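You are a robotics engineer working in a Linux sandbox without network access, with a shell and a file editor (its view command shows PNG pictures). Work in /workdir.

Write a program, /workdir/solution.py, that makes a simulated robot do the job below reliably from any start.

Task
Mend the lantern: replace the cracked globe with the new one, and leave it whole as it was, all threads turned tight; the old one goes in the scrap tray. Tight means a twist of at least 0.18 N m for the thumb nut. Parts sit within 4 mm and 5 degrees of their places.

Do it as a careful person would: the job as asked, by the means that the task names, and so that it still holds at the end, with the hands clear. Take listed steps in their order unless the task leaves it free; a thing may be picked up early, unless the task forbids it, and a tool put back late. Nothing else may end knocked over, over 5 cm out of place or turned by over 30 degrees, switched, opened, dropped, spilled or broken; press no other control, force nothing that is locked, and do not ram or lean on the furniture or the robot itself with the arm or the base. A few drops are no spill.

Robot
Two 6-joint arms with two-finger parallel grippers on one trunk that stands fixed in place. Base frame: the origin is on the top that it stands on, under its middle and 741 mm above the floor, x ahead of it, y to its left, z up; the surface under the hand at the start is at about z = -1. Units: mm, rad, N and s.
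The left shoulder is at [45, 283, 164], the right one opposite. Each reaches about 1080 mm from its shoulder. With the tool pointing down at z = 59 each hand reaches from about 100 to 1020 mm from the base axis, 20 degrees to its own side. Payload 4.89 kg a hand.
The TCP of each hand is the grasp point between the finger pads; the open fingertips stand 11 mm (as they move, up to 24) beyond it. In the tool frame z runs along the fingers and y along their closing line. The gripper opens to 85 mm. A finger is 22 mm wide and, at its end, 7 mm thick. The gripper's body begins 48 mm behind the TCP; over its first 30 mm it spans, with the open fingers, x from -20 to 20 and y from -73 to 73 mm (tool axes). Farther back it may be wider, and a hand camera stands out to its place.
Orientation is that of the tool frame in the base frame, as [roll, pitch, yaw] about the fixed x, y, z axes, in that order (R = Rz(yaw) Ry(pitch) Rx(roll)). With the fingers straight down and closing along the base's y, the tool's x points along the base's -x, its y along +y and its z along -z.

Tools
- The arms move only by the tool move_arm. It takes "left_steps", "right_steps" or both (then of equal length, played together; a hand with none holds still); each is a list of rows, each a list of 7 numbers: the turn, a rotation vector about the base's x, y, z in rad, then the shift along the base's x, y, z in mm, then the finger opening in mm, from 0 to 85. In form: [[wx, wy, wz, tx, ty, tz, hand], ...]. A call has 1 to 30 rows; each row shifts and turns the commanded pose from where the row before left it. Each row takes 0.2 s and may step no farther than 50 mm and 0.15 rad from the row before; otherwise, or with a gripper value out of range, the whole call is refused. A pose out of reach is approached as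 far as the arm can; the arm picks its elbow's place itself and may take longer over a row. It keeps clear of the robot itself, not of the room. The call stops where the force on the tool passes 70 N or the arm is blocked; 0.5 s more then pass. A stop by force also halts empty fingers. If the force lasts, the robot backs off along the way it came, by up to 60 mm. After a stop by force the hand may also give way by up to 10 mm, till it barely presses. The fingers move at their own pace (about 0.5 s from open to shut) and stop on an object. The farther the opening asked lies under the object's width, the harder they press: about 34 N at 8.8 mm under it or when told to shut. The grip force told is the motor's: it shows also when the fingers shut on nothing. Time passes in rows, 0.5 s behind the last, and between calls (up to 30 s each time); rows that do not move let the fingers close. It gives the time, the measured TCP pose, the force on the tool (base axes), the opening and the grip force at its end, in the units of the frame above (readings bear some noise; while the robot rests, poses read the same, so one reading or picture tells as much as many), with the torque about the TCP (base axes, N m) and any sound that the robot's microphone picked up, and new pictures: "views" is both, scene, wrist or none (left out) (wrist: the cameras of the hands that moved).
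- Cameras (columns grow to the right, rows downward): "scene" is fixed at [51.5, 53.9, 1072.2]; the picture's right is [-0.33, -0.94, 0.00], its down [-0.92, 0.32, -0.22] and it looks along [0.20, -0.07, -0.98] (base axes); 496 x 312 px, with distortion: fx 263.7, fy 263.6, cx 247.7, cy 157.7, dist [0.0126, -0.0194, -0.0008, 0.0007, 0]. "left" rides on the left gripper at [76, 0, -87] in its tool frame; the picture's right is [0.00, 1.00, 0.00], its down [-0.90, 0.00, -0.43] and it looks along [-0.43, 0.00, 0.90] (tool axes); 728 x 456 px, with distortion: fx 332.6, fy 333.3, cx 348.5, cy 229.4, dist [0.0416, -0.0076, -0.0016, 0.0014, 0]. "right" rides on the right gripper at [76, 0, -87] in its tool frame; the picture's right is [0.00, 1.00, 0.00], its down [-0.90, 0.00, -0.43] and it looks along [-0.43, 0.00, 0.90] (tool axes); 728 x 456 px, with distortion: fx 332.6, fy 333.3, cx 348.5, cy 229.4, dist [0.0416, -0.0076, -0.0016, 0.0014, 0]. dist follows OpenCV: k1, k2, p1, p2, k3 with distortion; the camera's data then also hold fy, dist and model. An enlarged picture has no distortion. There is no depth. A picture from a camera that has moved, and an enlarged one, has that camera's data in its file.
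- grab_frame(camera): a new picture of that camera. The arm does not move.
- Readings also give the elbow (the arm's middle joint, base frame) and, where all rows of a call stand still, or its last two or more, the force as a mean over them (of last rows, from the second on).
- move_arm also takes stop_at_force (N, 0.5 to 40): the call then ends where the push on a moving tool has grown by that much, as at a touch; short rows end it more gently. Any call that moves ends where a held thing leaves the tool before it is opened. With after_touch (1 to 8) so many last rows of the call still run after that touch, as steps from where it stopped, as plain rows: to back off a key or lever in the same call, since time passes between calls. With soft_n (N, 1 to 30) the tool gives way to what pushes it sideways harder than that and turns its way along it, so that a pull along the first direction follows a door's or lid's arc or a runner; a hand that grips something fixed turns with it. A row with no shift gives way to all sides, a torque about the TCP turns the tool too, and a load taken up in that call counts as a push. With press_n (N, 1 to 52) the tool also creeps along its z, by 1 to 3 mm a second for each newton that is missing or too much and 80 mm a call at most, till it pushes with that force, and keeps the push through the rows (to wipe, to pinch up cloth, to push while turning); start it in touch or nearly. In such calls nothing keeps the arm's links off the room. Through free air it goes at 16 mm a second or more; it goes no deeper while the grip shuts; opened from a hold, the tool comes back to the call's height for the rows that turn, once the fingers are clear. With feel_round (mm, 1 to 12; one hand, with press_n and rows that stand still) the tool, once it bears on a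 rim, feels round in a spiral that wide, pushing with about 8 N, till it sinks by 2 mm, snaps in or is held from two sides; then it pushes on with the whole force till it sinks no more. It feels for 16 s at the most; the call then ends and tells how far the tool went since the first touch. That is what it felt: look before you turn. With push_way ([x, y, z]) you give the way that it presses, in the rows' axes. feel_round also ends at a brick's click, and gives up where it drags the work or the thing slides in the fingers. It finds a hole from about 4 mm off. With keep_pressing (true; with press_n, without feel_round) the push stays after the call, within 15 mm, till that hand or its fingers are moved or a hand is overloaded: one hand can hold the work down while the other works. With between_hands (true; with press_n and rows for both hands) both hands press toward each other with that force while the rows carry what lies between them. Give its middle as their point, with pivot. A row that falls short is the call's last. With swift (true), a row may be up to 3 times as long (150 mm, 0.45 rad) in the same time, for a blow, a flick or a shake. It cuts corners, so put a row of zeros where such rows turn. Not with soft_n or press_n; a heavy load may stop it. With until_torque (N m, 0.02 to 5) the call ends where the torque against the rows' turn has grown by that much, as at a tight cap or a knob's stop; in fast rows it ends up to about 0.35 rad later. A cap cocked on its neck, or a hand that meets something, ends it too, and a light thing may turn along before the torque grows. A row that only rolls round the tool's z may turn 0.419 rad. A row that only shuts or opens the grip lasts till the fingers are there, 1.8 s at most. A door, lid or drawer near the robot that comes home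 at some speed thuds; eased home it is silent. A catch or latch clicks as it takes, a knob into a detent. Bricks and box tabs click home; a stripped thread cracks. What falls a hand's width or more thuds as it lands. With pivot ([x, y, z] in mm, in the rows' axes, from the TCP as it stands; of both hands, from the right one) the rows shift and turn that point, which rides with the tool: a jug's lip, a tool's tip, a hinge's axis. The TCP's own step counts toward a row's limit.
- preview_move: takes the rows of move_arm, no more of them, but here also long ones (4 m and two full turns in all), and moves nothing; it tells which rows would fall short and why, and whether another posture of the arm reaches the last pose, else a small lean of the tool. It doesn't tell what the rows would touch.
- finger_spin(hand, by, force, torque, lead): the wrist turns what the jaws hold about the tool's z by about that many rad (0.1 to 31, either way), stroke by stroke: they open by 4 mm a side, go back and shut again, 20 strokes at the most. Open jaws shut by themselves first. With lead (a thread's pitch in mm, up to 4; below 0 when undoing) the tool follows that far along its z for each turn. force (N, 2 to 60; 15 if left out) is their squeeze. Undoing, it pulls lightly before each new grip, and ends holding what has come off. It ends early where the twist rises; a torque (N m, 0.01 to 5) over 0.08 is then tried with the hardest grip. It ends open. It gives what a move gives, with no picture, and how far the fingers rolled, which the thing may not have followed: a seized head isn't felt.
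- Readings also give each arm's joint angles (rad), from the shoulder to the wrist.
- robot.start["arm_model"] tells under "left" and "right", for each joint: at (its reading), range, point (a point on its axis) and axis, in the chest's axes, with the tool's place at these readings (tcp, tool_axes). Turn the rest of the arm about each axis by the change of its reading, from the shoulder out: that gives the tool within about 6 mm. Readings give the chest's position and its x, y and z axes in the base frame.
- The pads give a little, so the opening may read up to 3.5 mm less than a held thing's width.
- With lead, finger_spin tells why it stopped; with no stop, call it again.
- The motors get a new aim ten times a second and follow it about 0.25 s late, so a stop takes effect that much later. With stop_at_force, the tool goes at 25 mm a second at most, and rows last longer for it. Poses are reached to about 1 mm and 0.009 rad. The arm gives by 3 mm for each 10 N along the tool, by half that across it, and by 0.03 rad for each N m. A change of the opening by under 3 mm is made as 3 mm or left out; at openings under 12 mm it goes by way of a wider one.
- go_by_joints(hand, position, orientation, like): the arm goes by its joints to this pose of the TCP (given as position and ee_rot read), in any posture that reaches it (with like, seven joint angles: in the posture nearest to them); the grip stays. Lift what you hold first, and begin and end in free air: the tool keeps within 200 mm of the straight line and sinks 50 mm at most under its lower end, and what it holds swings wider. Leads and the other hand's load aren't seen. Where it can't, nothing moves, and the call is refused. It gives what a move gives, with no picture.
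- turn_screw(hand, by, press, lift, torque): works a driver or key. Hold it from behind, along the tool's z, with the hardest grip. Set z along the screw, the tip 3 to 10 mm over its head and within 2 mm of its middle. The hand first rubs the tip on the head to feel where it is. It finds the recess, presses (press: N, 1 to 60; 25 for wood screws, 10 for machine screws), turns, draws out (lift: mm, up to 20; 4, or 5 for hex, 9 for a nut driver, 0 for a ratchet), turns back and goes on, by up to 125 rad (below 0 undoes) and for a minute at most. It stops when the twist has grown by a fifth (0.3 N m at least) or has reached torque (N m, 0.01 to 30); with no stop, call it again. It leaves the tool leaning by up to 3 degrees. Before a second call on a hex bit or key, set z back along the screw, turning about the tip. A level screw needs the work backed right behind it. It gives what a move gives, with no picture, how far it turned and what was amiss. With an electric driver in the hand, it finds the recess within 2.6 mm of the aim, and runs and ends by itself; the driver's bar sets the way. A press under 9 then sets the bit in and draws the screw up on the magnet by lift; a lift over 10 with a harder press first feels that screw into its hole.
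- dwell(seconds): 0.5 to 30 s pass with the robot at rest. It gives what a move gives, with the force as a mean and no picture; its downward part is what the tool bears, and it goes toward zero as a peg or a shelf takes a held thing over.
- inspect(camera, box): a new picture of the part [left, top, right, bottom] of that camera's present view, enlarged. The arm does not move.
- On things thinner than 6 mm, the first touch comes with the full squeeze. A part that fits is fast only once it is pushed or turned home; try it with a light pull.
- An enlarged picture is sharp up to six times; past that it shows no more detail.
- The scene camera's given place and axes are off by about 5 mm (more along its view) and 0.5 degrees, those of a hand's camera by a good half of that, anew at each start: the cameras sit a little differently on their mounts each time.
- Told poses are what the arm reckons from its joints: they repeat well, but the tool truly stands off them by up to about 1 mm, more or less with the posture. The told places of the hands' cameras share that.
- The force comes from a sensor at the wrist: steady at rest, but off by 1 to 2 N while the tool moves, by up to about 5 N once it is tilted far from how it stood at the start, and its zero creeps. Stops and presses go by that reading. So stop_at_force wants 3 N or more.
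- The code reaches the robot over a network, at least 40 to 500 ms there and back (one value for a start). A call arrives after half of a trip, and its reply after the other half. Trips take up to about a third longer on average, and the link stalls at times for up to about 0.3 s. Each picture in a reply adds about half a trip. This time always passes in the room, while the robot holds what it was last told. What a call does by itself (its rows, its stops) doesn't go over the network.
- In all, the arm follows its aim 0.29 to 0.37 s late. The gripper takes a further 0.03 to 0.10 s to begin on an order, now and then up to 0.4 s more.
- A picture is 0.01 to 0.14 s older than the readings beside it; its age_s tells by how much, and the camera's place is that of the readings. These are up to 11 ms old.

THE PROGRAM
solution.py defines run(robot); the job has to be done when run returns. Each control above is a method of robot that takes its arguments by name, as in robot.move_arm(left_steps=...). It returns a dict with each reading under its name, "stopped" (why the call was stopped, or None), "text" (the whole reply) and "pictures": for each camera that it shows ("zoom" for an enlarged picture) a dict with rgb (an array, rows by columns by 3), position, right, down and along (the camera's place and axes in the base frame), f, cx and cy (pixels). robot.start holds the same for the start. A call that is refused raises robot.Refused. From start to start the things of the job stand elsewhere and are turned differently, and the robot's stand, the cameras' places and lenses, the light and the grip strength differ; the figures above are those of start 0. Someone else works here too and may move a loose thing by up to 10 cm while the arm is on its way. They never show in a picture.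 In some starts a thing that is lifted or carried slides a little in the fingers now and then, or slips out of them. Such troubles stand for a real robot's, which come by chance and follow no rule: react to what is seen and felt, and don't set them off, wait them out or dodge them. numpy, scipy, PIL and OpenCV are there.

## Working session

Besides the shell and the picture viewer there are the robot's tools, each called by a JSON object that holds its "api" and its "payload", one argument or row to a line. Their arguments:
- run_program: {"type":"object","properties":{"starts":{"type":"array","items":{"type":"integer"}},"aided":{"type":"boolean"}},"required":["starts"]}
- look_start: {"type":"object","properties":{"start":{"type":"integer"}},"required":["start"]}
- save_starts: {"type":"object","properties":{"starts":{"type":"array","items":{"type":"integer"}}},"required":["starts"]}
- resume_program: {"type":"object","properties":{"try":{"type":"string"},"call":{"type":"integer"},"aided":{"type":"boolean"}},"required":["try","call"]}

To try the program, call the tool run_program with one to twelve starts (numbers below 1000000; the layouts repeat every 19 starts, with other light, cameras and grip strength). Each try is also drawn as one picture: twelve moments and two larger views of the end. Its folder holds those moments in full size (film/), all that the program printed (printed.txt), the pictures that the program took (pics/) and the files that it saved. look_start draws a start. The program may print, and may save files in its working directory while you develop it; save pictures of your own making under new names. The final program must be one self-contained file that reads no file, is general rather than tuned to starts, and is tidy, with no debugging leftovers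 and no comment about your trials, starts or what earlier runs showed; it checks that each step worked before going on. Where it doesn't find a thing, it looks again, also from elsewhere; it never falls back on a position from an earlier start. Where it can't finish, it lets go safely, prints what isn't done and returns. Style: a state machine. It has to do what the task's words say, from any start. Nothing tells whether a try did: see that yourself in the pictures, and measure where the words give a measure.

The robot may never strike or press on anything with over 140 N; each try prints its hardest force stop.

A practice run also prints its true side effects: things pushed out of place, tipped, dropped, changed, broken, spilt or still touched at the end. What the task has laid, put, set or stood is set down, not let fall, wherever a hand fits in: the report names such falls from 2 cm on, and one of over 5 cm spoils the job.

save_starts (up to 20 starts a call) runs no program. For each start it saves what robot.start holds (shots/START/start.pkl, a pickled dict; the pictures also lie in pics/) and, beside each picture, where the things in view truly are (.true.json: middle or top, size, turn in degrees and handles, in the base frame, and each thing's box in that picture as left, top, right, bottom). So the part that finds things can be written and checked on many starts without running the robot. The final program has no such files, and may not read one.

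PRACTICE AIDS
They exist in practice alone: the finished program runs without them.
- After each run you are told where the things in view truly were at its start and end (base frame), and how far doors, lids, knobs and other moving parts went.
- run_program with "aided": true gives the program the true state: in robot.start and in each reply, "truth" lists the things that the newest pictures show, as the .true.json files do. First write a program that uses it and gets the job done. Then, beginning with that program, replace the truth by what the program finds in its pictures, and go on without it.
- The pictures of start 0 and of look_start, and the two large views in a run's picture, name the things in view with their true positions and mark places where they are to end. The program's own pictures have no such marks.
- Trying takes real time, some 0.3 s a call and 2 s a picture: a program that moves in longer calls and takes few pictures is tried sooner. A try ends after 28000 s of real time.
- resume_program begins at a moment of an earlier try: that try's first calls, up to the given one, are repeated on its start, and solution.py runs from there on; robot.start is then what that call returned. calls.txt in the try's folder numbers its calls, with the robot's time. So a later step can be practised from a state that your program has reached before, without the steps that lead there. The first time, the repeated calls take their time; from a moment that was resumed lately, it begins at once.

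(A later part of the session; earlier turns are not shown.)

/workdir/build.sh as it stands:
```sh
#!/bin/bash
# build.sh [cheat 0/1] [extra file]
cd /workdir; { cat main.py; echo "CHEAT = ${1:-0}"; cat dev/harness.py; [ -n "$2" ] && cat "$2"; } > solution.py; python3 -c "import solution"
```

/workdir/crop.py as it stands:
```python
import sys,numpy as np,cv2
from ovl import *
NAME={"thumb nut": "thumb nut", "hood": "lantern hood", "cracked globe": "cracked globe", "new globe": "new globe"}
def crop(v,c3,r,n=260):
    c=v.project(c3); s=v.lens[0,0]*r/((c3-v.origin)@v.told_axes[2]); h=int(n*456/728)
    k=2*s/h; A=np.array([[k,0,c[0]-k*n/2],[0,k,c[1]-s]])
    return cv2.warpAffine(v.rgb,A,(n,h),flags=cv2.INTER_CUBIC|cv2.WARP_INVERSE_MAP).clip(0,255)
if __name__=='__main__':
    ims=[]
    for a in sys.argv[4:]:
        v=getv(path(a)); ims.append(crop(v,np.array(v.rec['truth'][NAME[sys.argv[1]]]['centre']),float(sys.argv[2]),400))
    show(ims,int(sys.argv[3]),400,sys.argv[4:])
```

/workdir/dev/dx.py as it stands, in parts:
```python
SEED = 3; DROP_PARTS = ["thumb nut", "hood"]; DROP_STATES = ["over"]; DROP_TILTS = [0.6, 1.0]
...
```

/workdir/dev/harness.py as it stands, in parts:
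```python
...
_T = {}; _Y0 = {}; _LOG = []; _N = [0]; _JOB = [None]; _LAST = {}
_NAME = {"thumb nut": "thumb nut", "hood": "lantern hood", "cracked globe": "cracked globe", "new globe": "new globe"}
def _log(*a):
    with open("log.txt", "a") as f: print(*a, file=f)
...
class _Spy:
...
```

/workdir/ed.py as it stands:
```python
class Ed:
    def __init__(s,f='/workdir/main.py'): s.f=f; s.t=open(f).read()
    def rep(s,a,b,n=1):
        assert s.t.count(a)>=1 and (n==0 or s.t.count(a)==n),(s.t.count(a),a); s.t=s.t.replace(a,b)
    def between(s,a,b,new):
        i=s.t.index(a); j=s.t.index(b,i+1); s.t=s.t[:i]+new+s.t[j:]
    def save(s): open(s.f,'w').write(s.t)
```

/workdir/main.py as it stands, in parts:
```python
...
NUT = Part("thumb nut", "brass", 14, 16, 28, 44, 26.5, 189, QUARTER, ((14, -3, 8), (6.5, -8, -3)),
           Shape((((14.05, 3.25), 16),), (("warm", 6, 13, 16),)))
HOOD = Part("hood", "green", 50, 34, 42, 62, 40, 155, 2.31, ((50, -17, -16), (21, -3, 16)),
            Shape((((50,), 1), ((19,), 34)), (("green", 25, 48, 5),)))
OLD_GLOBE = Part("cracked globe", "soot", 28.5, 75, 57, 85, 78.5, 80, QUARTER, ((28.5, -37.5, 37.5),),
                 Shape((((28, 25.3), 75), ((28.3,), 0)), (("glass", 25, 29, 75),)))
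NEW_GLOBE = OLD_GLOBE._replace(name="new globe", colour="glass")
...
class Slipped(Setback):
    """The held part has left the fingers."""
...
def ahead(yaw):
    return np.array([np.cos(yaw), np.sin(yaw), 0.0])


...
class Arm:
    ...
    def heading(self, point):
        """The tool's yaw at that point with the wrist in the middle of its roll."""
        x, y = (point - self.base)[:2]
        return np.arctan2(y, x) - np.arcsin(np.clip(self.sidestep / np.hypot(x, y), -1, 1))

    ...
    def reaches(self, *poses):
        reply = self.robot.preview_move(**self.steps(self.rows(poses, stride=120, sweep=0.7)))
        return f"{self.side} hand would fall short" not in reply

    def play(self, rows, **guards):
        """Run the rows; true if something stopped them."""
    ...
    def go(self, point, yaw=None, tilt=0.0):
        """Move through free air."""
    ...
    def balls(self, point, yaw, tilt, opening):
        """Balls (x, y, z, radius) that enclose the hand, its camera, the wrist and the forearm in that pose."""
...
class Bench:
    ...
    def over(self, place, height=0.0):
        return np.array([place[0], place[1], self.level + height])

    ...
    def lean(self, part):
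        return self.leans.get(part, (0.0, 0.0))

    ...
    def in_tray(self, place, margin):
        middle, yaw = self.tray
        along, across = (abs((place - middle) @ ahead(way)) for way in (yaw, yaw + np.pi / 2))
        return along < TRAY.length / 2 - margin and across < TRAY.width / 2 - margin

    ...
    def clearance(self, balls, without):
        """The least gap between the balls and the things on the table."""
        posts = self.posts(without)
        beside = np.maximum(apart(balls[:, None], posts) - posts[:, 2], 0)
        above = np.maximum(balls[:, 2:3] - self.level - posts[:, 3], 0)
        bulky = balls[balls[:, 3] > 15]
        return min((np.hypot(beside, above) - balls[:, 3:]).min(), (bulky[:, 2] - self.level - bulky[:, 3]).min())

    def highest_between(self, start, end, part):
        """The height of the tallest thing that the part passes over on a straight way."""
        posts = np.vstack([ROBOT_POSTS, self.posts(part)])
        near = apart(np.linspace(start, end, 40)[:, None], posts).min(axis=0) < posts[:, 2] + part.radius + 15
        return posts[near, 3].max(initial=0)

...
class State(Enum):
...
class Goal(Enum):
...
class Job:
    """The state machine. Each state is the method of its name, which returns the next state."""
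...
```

{"api": "run_program", "payload": {
  "starts": [121,126,127,128,129,130,131,132,140,159,141,139],
  "aided": true
}}

```text
start 121: the program ran to its end; ended at 521 s after 309 calls; force stops 0; side effects: none; picture: runs/030_start121/film.png
truly, at the start (base frame, mm): hire lantern middle [203.0, 98.0, 92.0], turned -119.0 degrees; new globe middle [205.0, -189.0, 28.0], turned 165.0 degrees; lantern hood middle [203.0, 98.0, 162.0], turned -119.0 degrees; thumb nut middle [203.0, 98.0, 187.0], turned -119.0 degrees; scrap tray inside top [186.0, 275.0, -6.0], turned -76.0 degrees; lantern leaflet middle [480.0, 0.0, 123.0], turned -80.0 degrees
truly, at the end (base frame, mm): hire lantern middle [203.0, 99.0, 92.0], turned -119.0 degrees; new globe middle [203.0, 99.0, 108.0], turned 163.0 degrees; lantern hood middle [203.0, 99.0, 162.0], turned -120.0 degrees; thumb nut middle [203.0, 99.0, 187.0], turned -80.0 degrees; cracked globe middle [186.0, 276.0, 32.0], turned -119.0 degrees; scrap tray inside top [186.0, 275.0, -6.0], turned -76.0 degrees
The thumb nut withstands 0.30 N m.
Done: the lantern has its new globe and the cracked one is in the scrap tray.

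start 126: the program ran to its end; ended at 545 s after 318 calls; force stops 0; side effects: none; picture: runs/030_start126/film.png
truly, at the start (base frame, mm): hire lantern middle [330.0, -117.0, 98.0], turned -106.0 degrees; new globe middle [348.0, -302.0, 34.0], turned 84.0 degrees; lantern hood middle [330.0, -117.0, 168.0], turned -106.0 degrees; thumb nut middle [330.0, -117.0, 193.0], turned -106.0 degrees; cracked globe middle [330.0, -117.0, 114.0], turned -106.0 degrees; scrap tray inside top [310.0, 99.0, 0.0], turned -92.0 degrees; lantern leaflet middle [636.0, -250.0, 129.0], turned -106.0 degrees; scrap tray middle [310.0, 99.0, 11.0], turned -92.0 degrees
truly, at the end (base frame, mm): hire lantern middle [330.0, -117.0, 98.0], turned -107.0 degrees; new globe middle [331.0, -117.0, 114.0], turned 83.0 degrees; lantern hood middle [330.0, -117.0, 168.0], turned -107.0 degrees; thumb nut middle [330.0, -117.0, 193.0], turned -39.0 degrees; cracked globe middle [311.0, 100.0, 38.0], turned -106.0 degrees; scrap tray inside top [310.0, 99.0, 0.0], turned -92.0 degrees
The thumb nut withstands 0.33 N m.
Done: the lantern has its new globe and the cracked one is in the scrap tray.

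start 127: the program ran to its end; ended at 679 s after 457 calls; force stops 0; side effects: none; picture: runs/030_start127/film.png
truly, at the start (base frame, mm): hire lantern middle [294.0, 56.0, 101.0], turned -168.0 degrees; new globe middle [270.0, -110.0, 37.0], turned -31.0 degrees; lantern hood middle [294.0, 56.0, 172.0], turned -168.0 degrees; thumb nut middle [294.0, 56.0, 197.0], turned -168.0 degrees; cracked globe middle [294.0, 56.0, 117.0], turned -168.0 degrees; scrap tray inside top [341.0, 252.0, 4.0], turned -99.0 degrees; lantern leaflet middle [637.0, -67.0, 132.0], turned -88.0 degrees
truly, at the end (base frame, mm): hire lantern middle [293.0, 56.0, 101.0], turned -167.0 degrees; new globe middle [294.0, 56.0, 117.0], turned -20.0 degrees; lantern hood middle [294.0, 55.0, 171.0], turned -167.0 degrees; thumb nut middle [293.0, 56.0, 196.0], turned -5.0 degrees; cracked globe middle [343.0, 252.0, 41.0], turned -167.0 degrees; scrap tray inside top [341.0, 252.0, 4.0], turned -99.0 degrees
Setback: the new globe slipped out of the fingers.
Setback: the thumb nut slipped out of the fingers.
The thumb nut withstands 0.29 N m.
Done: the lantern has its new globe and the cracked one is in the scrap tray.

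start 128: the program ran to its end; ended at 538 s after 325 calls; force stops 0; side effects: none; picture: runs/030_start128/film.png
truly, at the start (base frame, mm): hire lantern middle [245.0, -16.0, 96.0], turned -136.0 degrees; new globe middle [193.0, -225.0, 32.0], turned -95.0 degrees; lantern hood middle [245.0, -16.0, 166.0], turned -136.0 degrees; thumb nut middle [245.0, -16.0, 191.0], turned -136.0 degrees; cracked globe middle [245.0, -16.0, 112.0], turned -136.0 degrees; scrap tray inside top [310.0, 155.0, -2.0], turned -104.0 degrees; lantern leaflet middle [475.0, -192.0, 127.0], turned -97.0 degrees
truly, at the end (base frame, mm): hire lantern middle [245.0, -17.0, 96.0], turned -135.0 degrees; new globe middle [245.0, -17.0, 112.0], turned -96.0 degrees; lantern hood middle [245.0, -16.0, 166.0], turned -135.0 degrees; thumb nut middle [245.0, -17.0, 191.0], turned -109.0 degrees; cracked globe middle [311.0, 156.0, 36.0], turned -134.0 degrees; scrap tray inside top [310.0, 155.0, -2.0], turned -104.0 degrees
The thumb nut withstands 0.29 N m.
Done: the lantern has its new globe and the cracked one is in the scrap tray.

start 129: the program ran to its end; ended at 584 s after 352 calls; force stops 0; side effects: none; picture: runs/030_start129/film.png
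truly, at the start (base frame, mm): hire lantern middle [332.0, 147.0, 97.0], turned -72.0 degrees; new globe middle [109.0, -118.0, 33.0], turned 43.0 degrees; lantern hood middle [332.0, 147.0, 168.0], turned -72.0 degrees; thumb nut middle [332.0, 147.0, 193.0], turned -72.0 degrees; cracked globe middle [332.0, 147.0, 113.0], turned -72.0 degrees; scrap tray inside top [154.0, 96.0, 0.0], turned 103.0 degrees; lantern leaflet middle [574.0, 135.0, 129.0], turned -66.0 degrees
truly, at the end (base frame, mm): hire lantern middle [331.0, 147.0, 97.0], turned -71.0 degrees; new globe middle [331.0, 146.0, 113.0], turned 43.0 degrees; lantern hood middle [331.0, 147.0, 168.0], turned -67.0 degrees; thumb nut middle [331.0, 147.0, 193.0], turned 97.0 degrees; cracked globe middle [155.0, 96.0, 37.0], turned -70.0 degrees; scrap tray inside top [154.0, 96.0, 0.0], turned 103.0 degrees
Setback: the thumb nut slipped out of the fingers.
Setback: the thumb nut is not between the fingers.
The thumb nut withstands 0.32 N m.
Done: the lantern has its new globe and the cracked one is in the scrap tray.

start 130: the program ran to its end; ended at 517 s after 333 calls; force stops 0; side effects: none; picture: runs/030_start130/film.png
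truly, at the start (base frame, mm): hire lantern middle [358.0, -83.0, 99.0], turned -71.0 degrees; new globe middle [157.0, -194.0, 35.0], turned -43.0 degrees; lantern hood middle [358.0, -83.0, 170.0], turned -71.0 degrees; thumb nut middle [358.0, -83.0, 195.0], turned -71.0 degrees; cracked globe middle [358.0, -83.0, 115.0], turned -71.0 degrees; scrap tray inside top [318.0, 216.0, 2.0], turned -104.0 degrees; lantern leaflet middle [600.0, -158.0, 130.0], turned -101.0 degrees; enamel mug middle [553.0, -584.0, 38.0], turned -98.0 degrees; scrap tray middle [318.0, 216.0, 13.0], turned -104.0 degrees
truly, at the end (base frame, mm): hire lantern middle [358.0, -84.0, 99.0], turned -70.0 degrees; new globe middle [358.0, -84.0, 115.0], turned -44.0 degrees; lantern hood middle [358.0, -84.0, 170.0], turned -70.0 degrees; thumb nut middle [358.0, -84.0, 195.0], turned 163.0 degrees; cracked globe middle [320.0, 216.0, 39.0], turned -70.0 degrees; scrap tray inside top [318.0, 216.0, 2.0], turned -104.0 degrees
Setback: the hood is not between the fingers.
The thumb nut withstands 0.29 N m.
Done: the lantern has its new globe and the cracked one is in the scrap tray.

start 131: the program ran to its end; ended at 511 s after 312 calls; force stops 0; side effects: none; picture: runs/030_start131/film.png
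truly, at the start (base frame, mm): hire lantern middle [427.0, -56.0, 101.0], turned -108.0 degrees; new globe middle [329.0, 103.0, 37.0], turned 108.0 degrees; lantern hood middle [427.0, -56.0, 172.0], turned -108.0 degrees; thumb nut middle [427.0, -56.0, 197.0], turned -108.0 degrees; cracked globe middle [427.0, -56.0, 117.0], turned -108.0 degrees; scrap tray inside top [297.0, 252.0, 4.0], turned -92.0 degrees; lantern leaflet middle [623.0, -13.0, 132.0], turned -95.0 degrees
truly, at the end (base frame, mm): hire lantern middle [427.0, -57.0, 101.0], turned -106.0 degrees; new globe middle [427.0, -57.0, 117.0], turned 108.0 degrees; lantern hood middle [427.0, -56.0, 172.0], turned -106.0 degrees; thumb nut middle [427.0, -57.0, 197.0], turned -57.0 degrees; cracked globe middle [297.0, 252.0, 41.0], turned -106.0 degrees; scrap tray inside top [297.0, 252.0, 4.0], turned -92.0 degrees
The thumb nut withstands 0.28 N m.
Done: the lantern has its new globe and the cracked one is in the scrap tray.

start 132: the program ran to its end; ended at 508 s after 305 calls; force stops 0; side effects: none; picture: runs/030_start132/film.png
truly, at the start (base frame, mm): hire lantern middle [248.0, -97.0, 100.0], turned -162.0 degrees; new globe middle [282.0, -364.0, 36.0], turned 34.0 degrees; lantern hood middle [248.0, -97.0, 171.0], turned -162.0 degrees; thumb nut middle [248.0, -97.0, 196.0], turned -162.0 degrees; scrap tray inside top [227.0, 119.0, 3.0], turned -91.0 degrees; lantern leaflet middle [464.0, 10.0, 131.0], turned -83.0 degrees
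truly, at the end (base frame, mm): hire lantern middle [248.0, -98.0, 100.0], turned -161.0 degrees; new globe middle [248.0, -99.0, 116.0], turned 33.0 degrees; lantern hood middle [248.0, -99.0, 171.0], turned -161.0 degrees; thumb nut middle [248.0, -98.0, 196.0], turned -108.0 degrees; cracked globe middle [228.0, 120.0, 40.0], turned -161.0 degrees; scrap tray inside top [227.0, 119.0, 3.0], turned -91.0 degrees
The thumb nut withstands 0.30 N m.
Done: the lantern has its new globe and the cracked one is in the scrap tray.

start 140: the program ran to its end; ended at 516 s after 308 calls; force stops 0; side effects: none; picture: runs/030_start140/film.png
truly, at the start (base frame, mm): hire lantern middle [203.0, 98.0, 97.0], turned -119.0 degrees; lantern hood middle [203.0, 98.0, 167.0], turned -119.0 degrees; thumb nut middle [203.0, 98.0, 192.0], turned -119.0 degrees; cracked globe middle [203.0, 98.0, 113.0], turned -119.0 degrees; scrap tray inside top [186.0, 275.0, -1.0], turned -76.0 degrees; lantern leaflet middle [480.0, 0.0, 128.0], turned -80.0 degrees
truly, at the end (base frame, mm): hire lantern middle [203.0, 97.0, 97.0], turned -117.0 degrees; new globe middle [204.0, 97.0, 113.0], turned 165.0 degrees; lantern hood middle [203.0, 97.0, 167.0], turned -118.0 degrees; thumb nut middle [203.0, 97.0, 192.0], turned -73.0 degrees; cracked globe middle [186.0, 276.0, 37.0], turned -117.0 degrees; scrap tray inside top [186.0, 275.0, -1.0], turned -76.0 degrees
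The thumb nut withstands 0.30 N m.
Done: the lantern has its new globe and the cracked one is in the scrap tray.

start 159: the program ran to its end; ended at 644 s after 335 calls; force stops 0; side effects: none; picture: runs/030_start159/film.png
truly, at the start (base frame, mm): hire lantern middle [203.0, 98.0, 93.0], turned -119.0 degrees; new globe middle [205.0, -189.0, 29.0], turned 165.0 degrees; lantern hood middle [203.0, 98.0, 164.0], turned -119.0 degrees; thumb nut middle [203.0, 98.0, 189.0], turned -119.0 degrees; cracked globe middle [203.0, 98.0, 109.0], turned -119.0 degrees; scrap tray inside top [186.0, 275.0, -4.0], turned -76.0 degrees; lantern leaflet middle [480.0, 0.0, 125.0], turned -80.0 degrees
truly, at the end (base frame, mm): hire lantern middle [200.0, 97.0, 93.0], turned -114.0 degrees; new globe middle [201.0, 97.0, 109.0], turned 165.0 degrees; lantern hood middle [199.0, 97.0, 164.0], turned -111.0 degrees; thumb nut middle [200.0, 97.0, 189.0], turned 51.0 degrees; cracked globe middle [187.0, 276.0, 33.0], turned -114.0 degrees; scrap tray inside top [186.0, 275.0, -4.0], turned -76.0 degrees
Setback: the hood is not between the fingers.
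The thumb nut withstands 0.30 N m.
Done: the lantern has its new globe and the cracked one is in the scrap tray.

start 141: the program ran to its end; ended at 487 s after 308 calls; force stops 0; side effects: none; picture: runs/030_start141/film.png
truly, at the start (base frame, mm): hire lantern middle [287.0, -173.0, 95.0], turned 176.0 degrees; new globe middle [55.0, -138.0, 31.0], turned -141.0 degrees; lantern hood middle [287.0, -173.0, 166.0], turned 176.0 degrees; thumb nut middle [287.0, -173.0, 191.0], turned 176.0 degrees; cracked globe middle [287.0, -173.0, 111.0], turned 176.0 degrees; scrap tray inside top [300.0, 131.0, -2.0], turned -104.0 degrees; lantern leaflet middle [469.0, -204.0, 127.0], turned -102.0 degrees; enamel mug middle [537.0, -668.0, 34.0], turned -98.0 degrees
truly, at the end (base frame, mm): hire lantern middle [286.0, -174.0, 95.0], turned 178.0 degrees; new globe middle [287.0, -174.0, 111.0], turned -145.0 degrees; lantern hood middle [286.0, -174.0, 166.0], turned 175.0 degrees; thumb nut middle [286.0, -174.0, 191.0], turned -133.0 degrees; cracked globe middle [299.0, 132.0, 35.0], turned 179.0 degrees; scrap tray inside top [300.0, 131.0, -2.0], turned -104.0 degrees
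The thumb nut withstands 0.32 N m.
Done: the lantern has its new globe and the cracked one is in the scrap tray.

start 139: the program ran to its end; ended at 533 s after 340 calls; force stops 0; side effects: none; picture: runs/030_start139/film.png
truly, at the start (base frame, mm): hire lantern middle [153.0, -80.0, 101.0], turned -82.0 degrees; new globe middle [320.0, -59.0, 37.0], turned 54.0 degrees; lantern hood middle [153.0, -80.0, 172.0], turned -82.0 degrees; thumb nut middle [153.0, -80.0, 197.0], turned -82.0 degrees; scrap tray inside top [293.0, 154.0, 4.0], turned -97.0 degrees; lantern leaflet middle [520.0, -74.0, 132.0], turned -111.0 degrees; scrap tray middle [293.0, 154.0, 15.0], turned -97.0 degrees
truly, at the end (base frame, mm): hire lantern middle [153.0, -79.0, 101.0], turned -82.0 degrees; lantern hood middle [154.0, -80.0, 172.0], turned -82.0 degrees; thumb nut middle [153.0, -79.0, 197.0], turned 47.0 degrees; cracked globe middle [293.0, 157.0, 41.0], turned -82.0 degrees; scrap tray inside top [293.0, 154.0, 4.0], turned -97.0 degrees
Setback: the new globe is not between the fingers.
The thumb nut withstands 0.29 N m.
Done: the lantern has its new globe and the cracked one is in the scrap tray.
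```

```bash
cd /workdir && cp main.py main_v3.py && cat > e13.py <<'EOF'
from ed import Ed
e=Ed()
e.rep('''            print(f"No hand gets at the {part.name} where it seems to be.")
''','''            print(f"No hand gets at the {part.name} where it seems to be.")
            self.set_in_tray |= part is OLD_GLOBE and bench.in_tray(expected, 20)
''')
e.save()
EOF
python3 e13.py; cat > dev/torture.py <<'EOF'
# drop each part again and again near obstacles
def print(*a): _log("  PRINT", *a)
import builtins
class _Next(Exception): pass
def run(robot):
    spy = _Spy(robot); job = _JOB[0] = Job(spy); job.now = "init"; b = job.bench
    rng = np.random.default_rng(int(spy.start["pictures"]["left"]["rgb"].sum()) + SEED)
    todo = [[p, n] for p, n in zip((NUT, HOOD, OLD_GLOBE, NEW_GLOBE), ROUNDS)]; out = []
    def decide():
        job.part, job.goal = todo[0][0], Goal.TABLE
        if todo[0][1] < 0:
            todo.pop(0)
            return State.DECIDE if todo else State.DONE
        return State.APPROACH
    job.decide = decide
    carry = job.carry
    def dropper():
        arm, part = job.arm, job.part
        if b.lean(part)[0] or job.stance.tilt: return carry()
        if out and out[-1][-1] == "?": out[-1] = out[-1][:-1] + "ok#%d" % spy.n
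        todo[0][1] -= 1
        if todo[0][1] < 0: return carry()
        for _ in range(200):
            kind = rng.choice(KINDS); a = rng.uniform(-np.pi, np.pi); d = rng.uniform(15, 70) + part.radius
            c, r = {"lantern": (b.lantern, 57), "tray": (b.tray[0], 75), "intray": (b.tray[0], -d), "leaflet": (b.leaflet[0], 75), "pole": (np.zeros(3), 80), "base": (np.array([60, 420 * rng.choice([-1, 1]), 0]), 130)}[kind]
            p = b.over(c + (r + d) * ahead(a)); z = rng.uniform(60, 200) + part.grip
            if kind != "intray" and b.highest_between(p, p, part) > 0: continue
            yaw = arm.heading(p) + rng.uniform(-2.4, 2.4); tilt = rng.choice(TILTS) * rng.choice([-1, 1]); q = b.over(p, z)
            if p[0] > 60 and b.clearance(arm.balls(q, yaw, tilt, 85), part) > 30 and arm.reaches((b.over(p, 320), yaw, tilt), (q, yaw, tilt), (q - 20 * ahead(a), yaw, tilt)): break
        arm.go(b.over(p, 330), yaw, tilt); arm.go(q, yaw, tilt)
        _log("  INJECT", part.name, kind, tilt, q); out.append("%s %s #%d ?" % (part.name, kind, spy.n))
        arm.opening = 85; arm.play([np.r_[0, 0, 0, -7 * ahead(a)]] * 3); arm.load = None; spy.dwell(seconds=3)
        raise Slipped("dropped")
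    job.carry = dropper
    def give_up(f):
        x = _T[_NAME[job.part.name]]; out[-1] = out[-1][:-1] + "FAIL %s %s %s" % (f, x["centre"], x.get("tilt"))
        Job.give_up(job, f); todo.pop(0); b.loose.pop(job.part, None); raise _Next
    job.give_up = give_up
    while todo:
        try: job.run()
        except _Next: job.survey = lambda: State.DECIDE
    for o in out: _log("OUT", o)
    builtins.print(sum("ok" in o for o in out), "of", len(out), [o for o in out if "FAIL" in o])
EOF
cat > mkt.sh <<'EOF'
#!/bin/bash
cd /workdir; { echo "$1"; cat dev/torture.py; } > dev/dx.py; ./build.sh 0 dev/dx.py && echo built
EOF
chmod +x mkt.sh; ./mkt.sh 'SEED=1; ROUNDS=(5,0,4,4); KINDS=["lantern","tray","intray","leaflet"]; TILTS=[0.5,0.9]'
```

```text
built
```

{"api": "run_program", "payload": {
  "starts": [1,4,14,17],
  "aided": true
}}

```text
start 1: the program crashed; ended at 0 s after 0 calls; force stops 0; side effects: none; picture: runs/031_start1/film.png
truly, at the start (base frame, mm): hire lantern middle [394.0, -97.0, 93.0], turned -143.0 degrees; new globe middle [169.0, -38.0, 29.0], turned -151.0 degrees; lantern hood middle [394.0, -97.0, 164.0], turned -143.0 degrees; thumb nut middle [394.0, -97.0, 189.0], turned -143.0 degrees; cracked globe middle [394.0, -97.0, 109.0], turned -143.0 degrees; scrap tray inside top [319.0, 242.0, -4.0], turned -95.0 degrees; lantern leaflet middle [658.0, 25.0, 124.0], turned -84.0 degrees
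truly, at the end (base frame, mm): hire lantern middle [394.0, -97.0, 93.0], turned -143.0 degrees; new globe middle [169.0, -38.0, 29.0], turned -151.0 degrees; lantern hood middle [394.0, -97.0, 164.0], turned -143.0 degrees; thumb nut middle [394.0, -97.0, 189.0], turned -143.0 degrees; cracked globe middle [394.0, -97.0, 109.0], turned -143.0 degrees; scrap tray inside top [319.0, 242.0, -4.0], turned -95.0 degrees; lantern leaflet middle [658.0, 25.0, 124.0], turned -84.0 degrees
Traceback (most recent call last):
  File "solution.py", line 1585, in run
    try: job.run()
         ~~~~~~~^^
  File "solution.py", line 839, in run
    state = getattr(self, state.name.lower())()
  File "solution.py", line 1527, in g
    self.now = name; _log("STATE", name, self.part and self.part.name, self.goal and self.goal.name, self.arm and self.arm.side, "#%d %.0fs" % (self.robot.n, self.robot.clock))
                     ~~~~^^^^^^^^^^^^^^^^^^^^^^^^^^^^^^^^^^^^^^^^^^^^^^^^^^^^^^^^^^^^^^^^^^^^^^^^^^^^^^^^^^^^^^^^^^^^^^^^^^^^^^^^^^^^^^^^^^^^^^^^^^^^^^^^^^^^^^^^^^^^^^^^^^^^^^^
  File "solution.py", line 1456, in _log
    with open("log.txt", "a") as f: print(*a, file=f)
                                    ~~~~~^^^^^^^^^^^^
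TypeError: print() got an unexpected keyword argument 'file'

start 4: the program crashed; ended at 0 s after 0 calls; force stops 0; side effects: none; picture: runs/031_start4/film.png
truly, at the start (base frame, mm): hire lantern middle [274.0, -41.0, 98.0], turned -142.0 degrees; new globe middle [220.0, -255.0, 34.0], turned 0.0 degrees; lantern hood middle [274.0, -41.0, 168.0], turned -142.0 degrees; thumb nut middle [274.0, -41.0, 193.0], turned -142.0 degrees; cracked globe middle [274.0, -41.0, 114.0], turned -142.0 degrees; scrap tray inside top [213.0, 146.0, 0.0], turned -82.0 degrees; lantern leaflet middle [584.0, -112.0, 129.0], turned -87.0 degrees
truly, at the end (base frame, mm): hire lantern middle [274.0, -41.0, 98.0], turned -142.0 degrees; new globe middle [220.0, -255.0, 34.0], turned 0.0 degrees; lantern hood middle [274.0, -41.0, 168.0], turned -142.0 degrees; thumb nut middle [274.0, -41.0, 193.0], turned -142.0 degrees; cracked globe middle [274.0, -41.0, 114.0], turned -142.0 degrees; scrap tray inside top [213.0, 146.0, 0.0], turned -82.0 degrees; lantern leaflet middle [584.0, -112.0, 129.0], turned -87.0 degrees
Traceback (most recent call last):
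  File "solution.py", line 1585, in run
    try: job.run()
         ~~~~~~~^^
  File "solution.py", line 839, in run
    state = getattr(self, state.name.lower())()
  File "solution.py", line 1527, in g
    self.now = name; _log("STATE", name, self.part and self.part.name, self.goal and self.goal.name, self.arm and self.arm.side, "#%d %.0fs" % (self.robot.n, self.robot.clock))
                     ~~~~^^^^^^^^^^^^^^^^^^^^^^^^^^^^^^^^^^^^^^^^^^^^^^^^^^^^^^^^^^^^^^^^^^^^^^^^^^^^^^^^^^^^^^^^^^^^^^^^^^^^^^^^^^^^^^^^^^^^^^^^^^^^^^^^^^^^^^^^^^^^^^^^^^^^^^^
  File "solution.py", line 1456, in _log
    with open("log.txt", "a") as f: print(*a, file=f)
                                    ~~~~~^^^^^^^^^^^^
TypeError: print() got an unexpected keyword argument 'file'

start 14: the program crashed; ended at 0 s after 0 calls; force stops 0; side effects: none; picture: runs/031_start14/film.png
truly, at the start (base frame, mm): hire lantern middle [245.0, -16.0, 97.0], turned -136.0 degrees; new globe middle [193.0, -225.0, 33.0], turned -95.0 degrees; lantern hood middle [245.0, -16.0, 167.0], turned -136.0 degrees; thumb nut middle [245.0, -16.0, 192.0], turned -136.0 degrees; cracked globe middle [245.0, -16.0, 113.0], turned -136.0 degrees; scrap tray inside top [310.0, 155.0, -1.0], turned -104.0 degrees; lantern leaflet middle [475.0, -192.0, 128.0], turned -97.0 degrees; scrap tray middle [310.0, 155.0, 10.0], turned -104.0 degrees
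truly, at the end (base frame, mm): hire lantern middle [245.0, -16.0, 97.0], turned -136.0 degrees; new globe middle [193.0, -225.0, 33.0], turned -95.0 degrees; lantern hood middle [245.0, -16.0, 167.0], turned -136.0 degrees; thumb nut middle [245.0, -16.0, 192.0], turned -136.0 degrees; cracked globe middle [245.0, -16.0, 113.0], turned -136.0 degrees; scrap tray inside top [310.0, 155.0, -1.0], turned -104.0 degrees; lantern leaflet middle [475.0, -192.0, 128.0], turned -97.0 degrees; scrap tray middle [310.0, 155.0, 10.0], turned -104.0 degrees
Traceback (most recent call last):
  File "solution.py", line 1585, in run
    try: job.run()
         ~~~~~~~^^
  File "solution.py", line 839, in run
    state = getattr(self, state.name.lower())()
  File "solution.py", line 1527, in g
    self.now = name; _log("STATE", name, self.part and self.part.name, self.goal and self.goal.name, self.arm and self.arm.side, "#%d %.0fs" % (self.robot.n, self.robot.clock))
                     ~~~~^^^^^^^^^^^^^^^^^^^^^^^^^^^^^^^^^^^^^^^^^^^^^^^^^^^^^^^^^^^^^^^^^^^^^^^^^^^^^^^^^^^^^^^^^^^^^^^^^^^^^^^^^^^^^^^^^^^^^^^^^^^^^^^^^^^^^^^^^^^^^^^^^^^^^^^
  File "solution.py", line 1456, in _log
    with open("log.txt", "a") as f: print(*a, file=f)
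                                    ~~~~~^^^^^^^^^^^^
TypeError: print() got an unexpected keyword argument 'file'

start 17: the program crashed; ended at 0 s after 0 calls; force stops 0; side effects: none; picture: runs/031_start17/film.png
truly, at the start (base frame, mm): hire lantern middle [427.0, -56.0, 96.0], turned -108.0 degrees; new globe middle [329.0, 103.0, 32.0], turned 108.0 degrees; lantern hood middle [427.0, -56.0, 167.0], turned -108.0 degrees; thumb nut middle [427.0, -56.0, 192.0], turned -108.0 degrees; cracked globe middle [427.0, -56.0, 112.0], turned -108.0 degrees; scrap tray inside top [297.0, 252.0, -1.0], turned -92.0 degrees; lantern leaflet middle [623.0, -13.0, 127.0], turned -95.0 degrees
truly, at the end (base frame, mm): hire lantern middle [427.0, -56.0, 96.0], turned -108.0 degrees; new globe middle [329.0, 103.0, 32.0], turned 108.0 degrees; lantern hood middle [427.0, -56.0, 167.0], turned -108.0 degrees; thumb nut middle [427.0, -56.0, 192.0], turned -108.0 degrees; cracked globe middle [427.0, -56.0, 112.0], turned -108.0 degrees; scrap tray inside top [297.0, 252.0, -1.0], turned -92.0 degrees; lantern leaflet middle [623.0, -13.0, 127.0], turned -95.0 degrees
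Traceback (most recent call last):
  File "solution.py", line 1585, in run
    try: job.run()
         ~~~~~~~^^
  File "solution.py", line 839, in run
    state = getattr(self, state.name.lower())()
  File "solution.py", line 1527, in g
    self.now = name; _log("STATE", name, self.part and self.part.name, self.goal and self.goal.name, self.arm and self.arm.side, "#%d %.0fs" % (self.robot.n, self.robot.clock))
                     ~~~~^^^^^^^^^^^^^^^^^^^^^^^^^^^^^^^^^^^^^^^^^^^^^^^^^^^^^^^^^^^^^^^^^^^^^^^^^^^^^^^^^^^^^^^^^^^^^^^^^^^^^^^^^^^^^^^^^^^^^^^^^^^^^^^^^^^^^^^^^^^^^^^^^^^^^^^
  File "solution.py", line 1456, in _log
    with open("log.txt", "a") as f: print(*a, file=f)
                                    ~~~~~^^^^^^^^^^^^
TypeError: print() got an unexpected keyword argument 'file'
```

```bash
cd /workdir && python3 - <<'EOF'
from ed import Ed
e=Ed('dev/torture.py')
e.rep('''def print(*a): _log("  PRINT", *a)
import builtins
''','''import builtins
def print(*a, file=None): builtins.print(*a, file=file) if file else _log("  PRINT", *a)
''')
e.rep('''        raise Slipped("dropped")''','''        b.loose[part] = b.over(arm.point); job.survey = lambda: State.RECOVER; raise _Next''')
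e.rep("[[p, n] for p, n in","[[p, n] for p, n in")
e.save()
EOF
./mkt.sh 'SEED=1; ROUNDS=(5,0,4,4); KINDS=["lantern","tray","intray","leaflet"]; TILTS=[0.5,0.9]'
```

```text
built
```

{"api": "run_program", "payload": {
  "starts": [1],
  "aided": true
}}

```text
start 1: the program ran to its end; ended at 1651 s after 1134 calls; force stops 0; side effects: wl nut was dropped, not set down; picture: runs/032_start1/film.png
truly, at the start (base frame, mm): hire lantern middle [394.0, -97.0, 93.0], turned -143.0 degrees; new globe middle [169.0, -38.0, 29.0], turned -151.0 degrees; lantern hood middle [394.0, -97.0, 164.0], turned -143.0 degrees; thumb nut middle [394.0, -97.0, 189.0], turned -143.0 degrees; cracked globe middle [394.0, -97.0, 109.0], turned -143.0 degrees; scrap tray inside top [319.0, 242.0, -4.0], turned -95.0 degrees; lantern leaflet middle [658.0, 25.0, 124.0], turned -84.0 degrees
truly, at the end (base frame, mm): hire lantern middle [395.0, -98.0, 93.0], turned -142.0 degrees; new globe middle [361.0, 280.0, 37.0], turned -48.0 degrees; lantern hood middle [440.0, -280.0, 9.0], turned -142.0 degrees; thumb nut middle [458.0, 64.0, 0.0], turned -16.0 degrees; cracked globe middle [321.0, 50.0, 29.0], turned -172.0 degrees; scrap tray inside top [327.0, 239.0, -4.0], turned -94.0 degrees
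10 of 11 ["new globe intray #759 FAIL the step 'decide' was needed too often [361.0, 280.0, 37.0] 64"]
```

```bash
cd /workdir && grep -E "OUT|PRINT|LOST|INJECT|WRONG" runs/032_start1/log.txt | uniq | cut -c1-150 | head -60; grep -B22 "STATE approach hood" runs/032_start1/log.txt | cut -c1-150 | head -24
```

```text
  INJECT thumb nut tray -0.9 [207.6 178.9 186.7]
  LOST ('thumb nut', [220.0, 105.0, 0.0], 180)
  INJECT thumb nut lantern -0.9 [302.6 -15.5 119.9]
  INJECT thumb nut lantern 0.5 [519.7 -43.2 193.2]
  INJECT thumb nut intray 0.5 [320.  242.  174.2]
  PRINT No hand gets at the thumb nut where it seems to be.
  LOST ('thumb nut', [350.0, 213.0, 4.0], 180)
  PRINT No hand gets at the thumb nut where it seems to be.
  LOST ('thumb nut', [350.0, 213.0, 4.0], 180)
  INJECT thumb nut tray -0.9 [282.  101.7  89.5]
  LOST ('thumb nut', [290.0, 74.0, 0.0], 0)
  INJECT cracked globe intray -0.5 [322.  240.  263.7]
  LOST ('cracked globe', [212.0, 13.0, 20.0], 90)
  INJECT cracked globe tray 0.9 [423.9 359.5 266.2]
  WRONG v108 cracked globe (array([290.1,  35. ,  -7.6]), 0.0, 0.0) ([289.0, 35.0, 29.0], 180, 162.0)
  WRONG v109 cracked globe (array([290.1,  34.9,  -7.6]), 0.0, 0.0) ([289.0, 35.0, 29.0], 180, 162.0)
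  INJECT cracked globe intray 0.9 [324.  240.  225.3]
  LOST ('cracked globe', [317.0, 199.0, 33.0], 180)
  WRONG v120 cracked globe (array([317.3, 199. ,  -3.5]), 0.0, 0.0) ([317.0, 199.0, 33.0], 180, -38.0)
  WRONG v121 cracked globe (array([317.5, 198.8,  -3.5]), 0.0, 0.0) ([317.0, 199.0, 33.0], 180, -38.0)
  INJECT cracked globe tray 0.5 [178.8 165.6 214.7]
  LOST ('cracked globe', [267.0, 73.0, 20.0], 90)
  INJECT new globe intray 0.5 [324.  236.  222.8]
  LOST ('new globe', [503.0, 227.0, 20.0], 90)
  INJECT new globe intray 0.5 [324.  236.  149.7]
  LOST ('new globe', [361.0, 280.0, 37.0], 64)
  WRONG v165 new globe (array([362.9, 281.8,  -3.6]), 1.5707963267948966, np.float64(-2.288225279764556)) ([361.0, 280.0, 37.0], 64, -48.0)
  LOST ('new globe', [361.0, 280.0, 37.0], 64)
  WRONG v182 new globe (array([361.4, 283. ,  -3.6]), 1.5707963267948966, np.float64(-2.216825446728424)) ([361.0, 280.0, 37.0], 64, -48.0)
  LOST ('new globe', [361.0, 280.0, 37.0], 64)
  WRONG v190 new globe (array([364.1, 282.7,  -3.6]), 1.5707963267948966, np.float64(0.8263512207845387)) ([361.0, 280.0, 37.0], 64, -48.0)
  LOST ('new globe', [361.0, 280.0, 37.0], 64)
  WRONG v207 new globe (array([361.7, 282.6,  -3.6]), 1.5707963267948966, np.float64(-2.216825446728424)) ([361.0, 280.0, 37.0], 64, -48.0)
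  LOST ('new globe', [361.0, 280.0, 37.0], 64)
  WRONG v225 new globe (array([361.4, 282.4,  -3.6]), 1.5707963267948966, np.float64(0.9344158329473325)) ([361.0, 280.0, 37.0], 64, -48.0)
  LOST ('new globe', [361.0, 280.0, 37.0], 64)
  WRONG v233 new globe (array([364.4, 282.4,  -3.6]), 1.5707963267948966, np.float64(-2.311381982370869)) ([361.0, 280.0, 37.0], 64, -48.0)
  LOST ('new globe', [361.0, 280.0, 37.0], 64)
  WRONG v241 new globe (array([364.4, 282.4,  -3.6]), 1.5707963267948966, np.float64(-2.301733356284905)) ([361.0, 280.0, 37.0], 64, -48.0)
  LOST ('new globe', [361.0, 280.0, 37.0], 64)
  WRONG v249 new globe (array([364.4, 282.4,  -3.6]), 1.5707963267948966, np.float64(0.839859297304888)) ([361.0, 280.0, 37.0], 64, -48.0)
  LOST ('new globe', [361.0, 280.0, 37.0], 64)
  WRONG v267 new globe (array([362. , 283.2,  -3.6]), 1.5707963267948966, np.float64(0.9151185807754051)) ([361.0, 280.0, 37.0], 64, -48.0)
  LOST ('new globe', [361.0, 280.0, 37.0], 64)
  WRONG v275 new globe (array([364.4, 282.2,  -3.6]), 1.5707963267948966, np.float64(0.839859297304888)) ([361.0, 280.0, 37.0], 64, -48.0)
  LOST ('new globe', [361.0, 280.0, 37.0], 64)
  WRONG v283 new globe (array([365.7, 281. ,  -3.6]), 1.5707963267948966, np.float64(-2.3596251128006878)) ([361.0, 280.0, 37.0], 64, -48.0)
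  LOST ('new globe', [361.0, 280.0, 37.0], 64)
  WRONG v300 new globe (array([361.7, 282.6,  -3.6]), 1.5707963267948966, np.float64(-2.2071768206424602)) ([361.0, 280.0, 37.0], 64, -48.0)
  PRINT Not finished, as the step 'decide' was needed too often: the new globe is not on the lantern; the hood is not on the lantern; the thumb nut is
OUT thumb nut tray #122 ok#193
OUT thumb nut lantern #197 ok#255
OUT thumb nut lantern #258 ok#310
OUT thumb nut intray #313 ok#398
OUT thumb nut tray #401 ok#431
OUT cracked globe intray #468 ok#529
OUT cracked globe tray #534 ok#572
OUT cracked globe intray #575 ok#612
OUT cracked globe tray #615 ok#676
OUT new globe intray #695 ok#755
STATE approach thumb nut TABLE right #421 749s
    #423 752s r 4  [289.1, 73.9, 291.8] j-0.05 F [-0.7, 0.2, 0.5] T -0.01 g 85.1 0.1  
  LOC v081 approach thumb nut score 0.94 support 1.00  [289.1  73.8  -7.6] err [-0.9 -0.2  0.4]
STATE grasp thumb nut TABLE right #424 752s
    #425 754s r 6  [288.8, 73.6, 107.0] j-0.05 F [-0.9, 0.2, 0.6] T -0.01 g 43.9 0.2  
    #426 760s r 18 {'stop_at_force': 6} [289.0, 73.9, 19.3] j-0.05 F [-1.1, -0.1, 0.5] T 0.01 g 43.9 0.0  
  LOC v082 grasp thumb nut score 0.63 support 1.00  [290.   74.2  -7.5] err [-0.   0.2  0.5]
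    #428 762s r 2  [289.6, 73.9, 18.4] j-0.06 F [-1.0, 0.1, 0.7] T 0.0 g 43.9 0.1  
    #429 763s r 1  [289.5, 73.9, 18.5] j-0.06 F [-0.6, 0.3, 0.4] T -0.02 g 27.7 44.5  
STATE lift thumb nut TABLE right #429 763s
    #430 765s r 3 {'stop_at_force': 7} [289.4, 73.8, 34.3] j-0.06 F [-0.4, 0.2, -0.6] T -0.01 g 27.7 44.6  
    #431 767s r 8  [289.4, 73.6, 252.8] j-0.06 F [-0.9, 0.5, -0.7] T -0.02 g 27.7 44.0  
STATE turn_up thumb nut TABLE right #431 767s
STATE carry thumb nut TABLE right #431 767s
    #433 770s r 7  [454.5, 64.7, 251.7] j0.00 F [-1.3, 0.3, -0.3] T -0.01 g 27.7 44.3  
STATE set_down thumb nut TABLE right #433 770s
    #434 772s r 6  [454.5, 64.1, 107.8] j0.00 F [-0.7, 0.2, 0.2] T -0.01 g 27.7 44.5  
    #435 778s r 18 {'stop_at_force': 4} [455.2, 64.9, 18.7] j0.00 F [-0.7, 0.2, 0.9] T 0.01 g 27.7 44.5 d): the force on the tool changed by as mu 
STATE let_go thumb nut TABLE right #435 778s
    #436 779s r 1  [455.2, 64.9, 18.6] j0.00 F [-0.6, 0.3, 1.0] T 0.0 g 44.6 0.0  
    #437 782s r 10  [454.2, 64.1, 293.1] j0.00 F [-0.9, 0.0, -0.5] T -0.01 g 44.6 0.0  
  LOC v083 let_go thumb nut score 0.81 support 1.00  [454.7  64.5  -7.6] err [-0.3 -0.5  0.4]
STATE approach hood TABLE right #438 782s
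```

```bash
cd /workdir && awk '/INJECT thumb nut lantern -0.9/{f=1} f' runs/032_start1/log.txt | grep -E "STATE|MOVED|INJECT|EXC" | cut -c1-110 | head -64 | awk '{printf "%s | ", ($1=="STATE"? $2 : $0)}'; echo; awk '/INJECT new globe intray 0.5 .324.  236.  149/{f=1} f' runs/032_start1/log.txt | grep -E "STATE|TOPPLED|EXC" | cut -c1-110 | head -24; python3 crop.py "new globe" 90 3 032_start1:165 032_start1:166 032_start1:182
```

```text
  INJECT thumb nut lantern -0.9 [302.6 -15.5 119.9] | approach | approach | grasp | lift | turn_up | carry | set_down | let_go | approach | grasp | lift | turn_up | carry | set_down | let_go | approach | grasp | lift | turn_up |   INJECT thumb nut lantern 0.5 [519.7 -43.2 193.2] | approach | approach | grasp | lift | turn_up | carry | set_down | let_go | approach | grasp | lift | turn_up | carry | set_down | let_go | approach | grasp | lift | turn_up |   INJECT thumb nut intray 0.5 [320.  242.  174.2] |    MOVED scrap tray inside [319. 242.  -4.] [323. 241.  -4.] None |    MOVED scrap tray [319. 242.   7.] [323. 241.   7.] 0 | approach | approach | search | approach | search | approach | grasp | lift | turn_up | carry | set_down | let_go |    MOVED thumb nut [456.  65.   6.] [459.  68.   6.] 90 | approach | grasp | lift | turn_up | carry | set_down | let_go | approach | 
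STATE approach new globe TABLE left #761 1295s
  TOPPLED v156 new globe reach 40 score 0.24 yaw 83 err [ -5.3 -44.8] tilt (64, -48.0)
STATE search new globe TABLE left #764 1297s
  TOPPLED v163 new globe reach 25 score 0.22 yaw -99 err [-14.4 -43.7] tilt (64, -48.0)
  TOPPLED v164 new globe reach 260 score 0.42 yaw 49 err [3.2 2.4] tilt (64, -48.0)
  TOPPLED v165 new globe reach 10 score 0.60 yaw -131 err [1.9 1.8] tilt (64, -48.0)
STATE approach new globe TABLE left #786 1315s
  TOPPLED v166 new globe reach 40 score 0.49 yaw -129 err [0.3 1.8] tilt (64, -48.0)
STATE search new globe TABLE left #790 1319s
  TOPPLED v173 new globe reach 25 score 0.45 yaw -135 err [-3.  -6.2] tilt (64, -48.0)
  TOPPLED v175 new globe reach 10 score 0.48 yaw -131 err [-3.4 -5.3] tilt (64, -48.0)
  TOPPLED v174 new globe reach 260 score 0.38 yaw -135 err [-2.7 -6.9] tilt (64, -48.0)
  TOPPLED v177 new globe reach 10 score 0.39 yaw -133 err [ 1.4 -0.3] tilt (64, -48.0)
  TOPPLED v176 new globe reach 260 score 0.33 yaw 50 err [0.3 0.2] tilt (64, -48.0)
  TOPPLED v179 new globe reach 10 score 0.45 yaw 52 err [-4.3 -4.3] tilt (64, -48.0)
  TOPPLED v178 new globe reach 260 score 0.34 yaw 52 err [-4.5 -4. ] tilt (64, -48.0)
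  TOPPLED v181 new globe reach 10 score 0.41 yaw -127 err [-5.3 -4.6] tilt (64, -48.0)
  TOPPLED v180 new globe reach 260 score 0.42 yaw -126 err [1.  3.8] tilt (64, -48.0)
  TOPPLED v182 new globe reach 10 score 0.60 yaw -127 err [0.4 3. ] tilt (64, -48.0)
STATE approach new globe TABLE left #826 1355s
  TOPPLED v183 new globe reach 40 score 0.49 yaw -129 err [-0.3  1.6] tilt (64, -48.0)
STATE search new globe TABLE left #830 1359s
  TOPPLED v190 new globe reach 25 score 0.53 yaw 47 err [3.1 2.7] tilt (64, -48.0)
STATE approach new globe TABLE left #850 1377s
```

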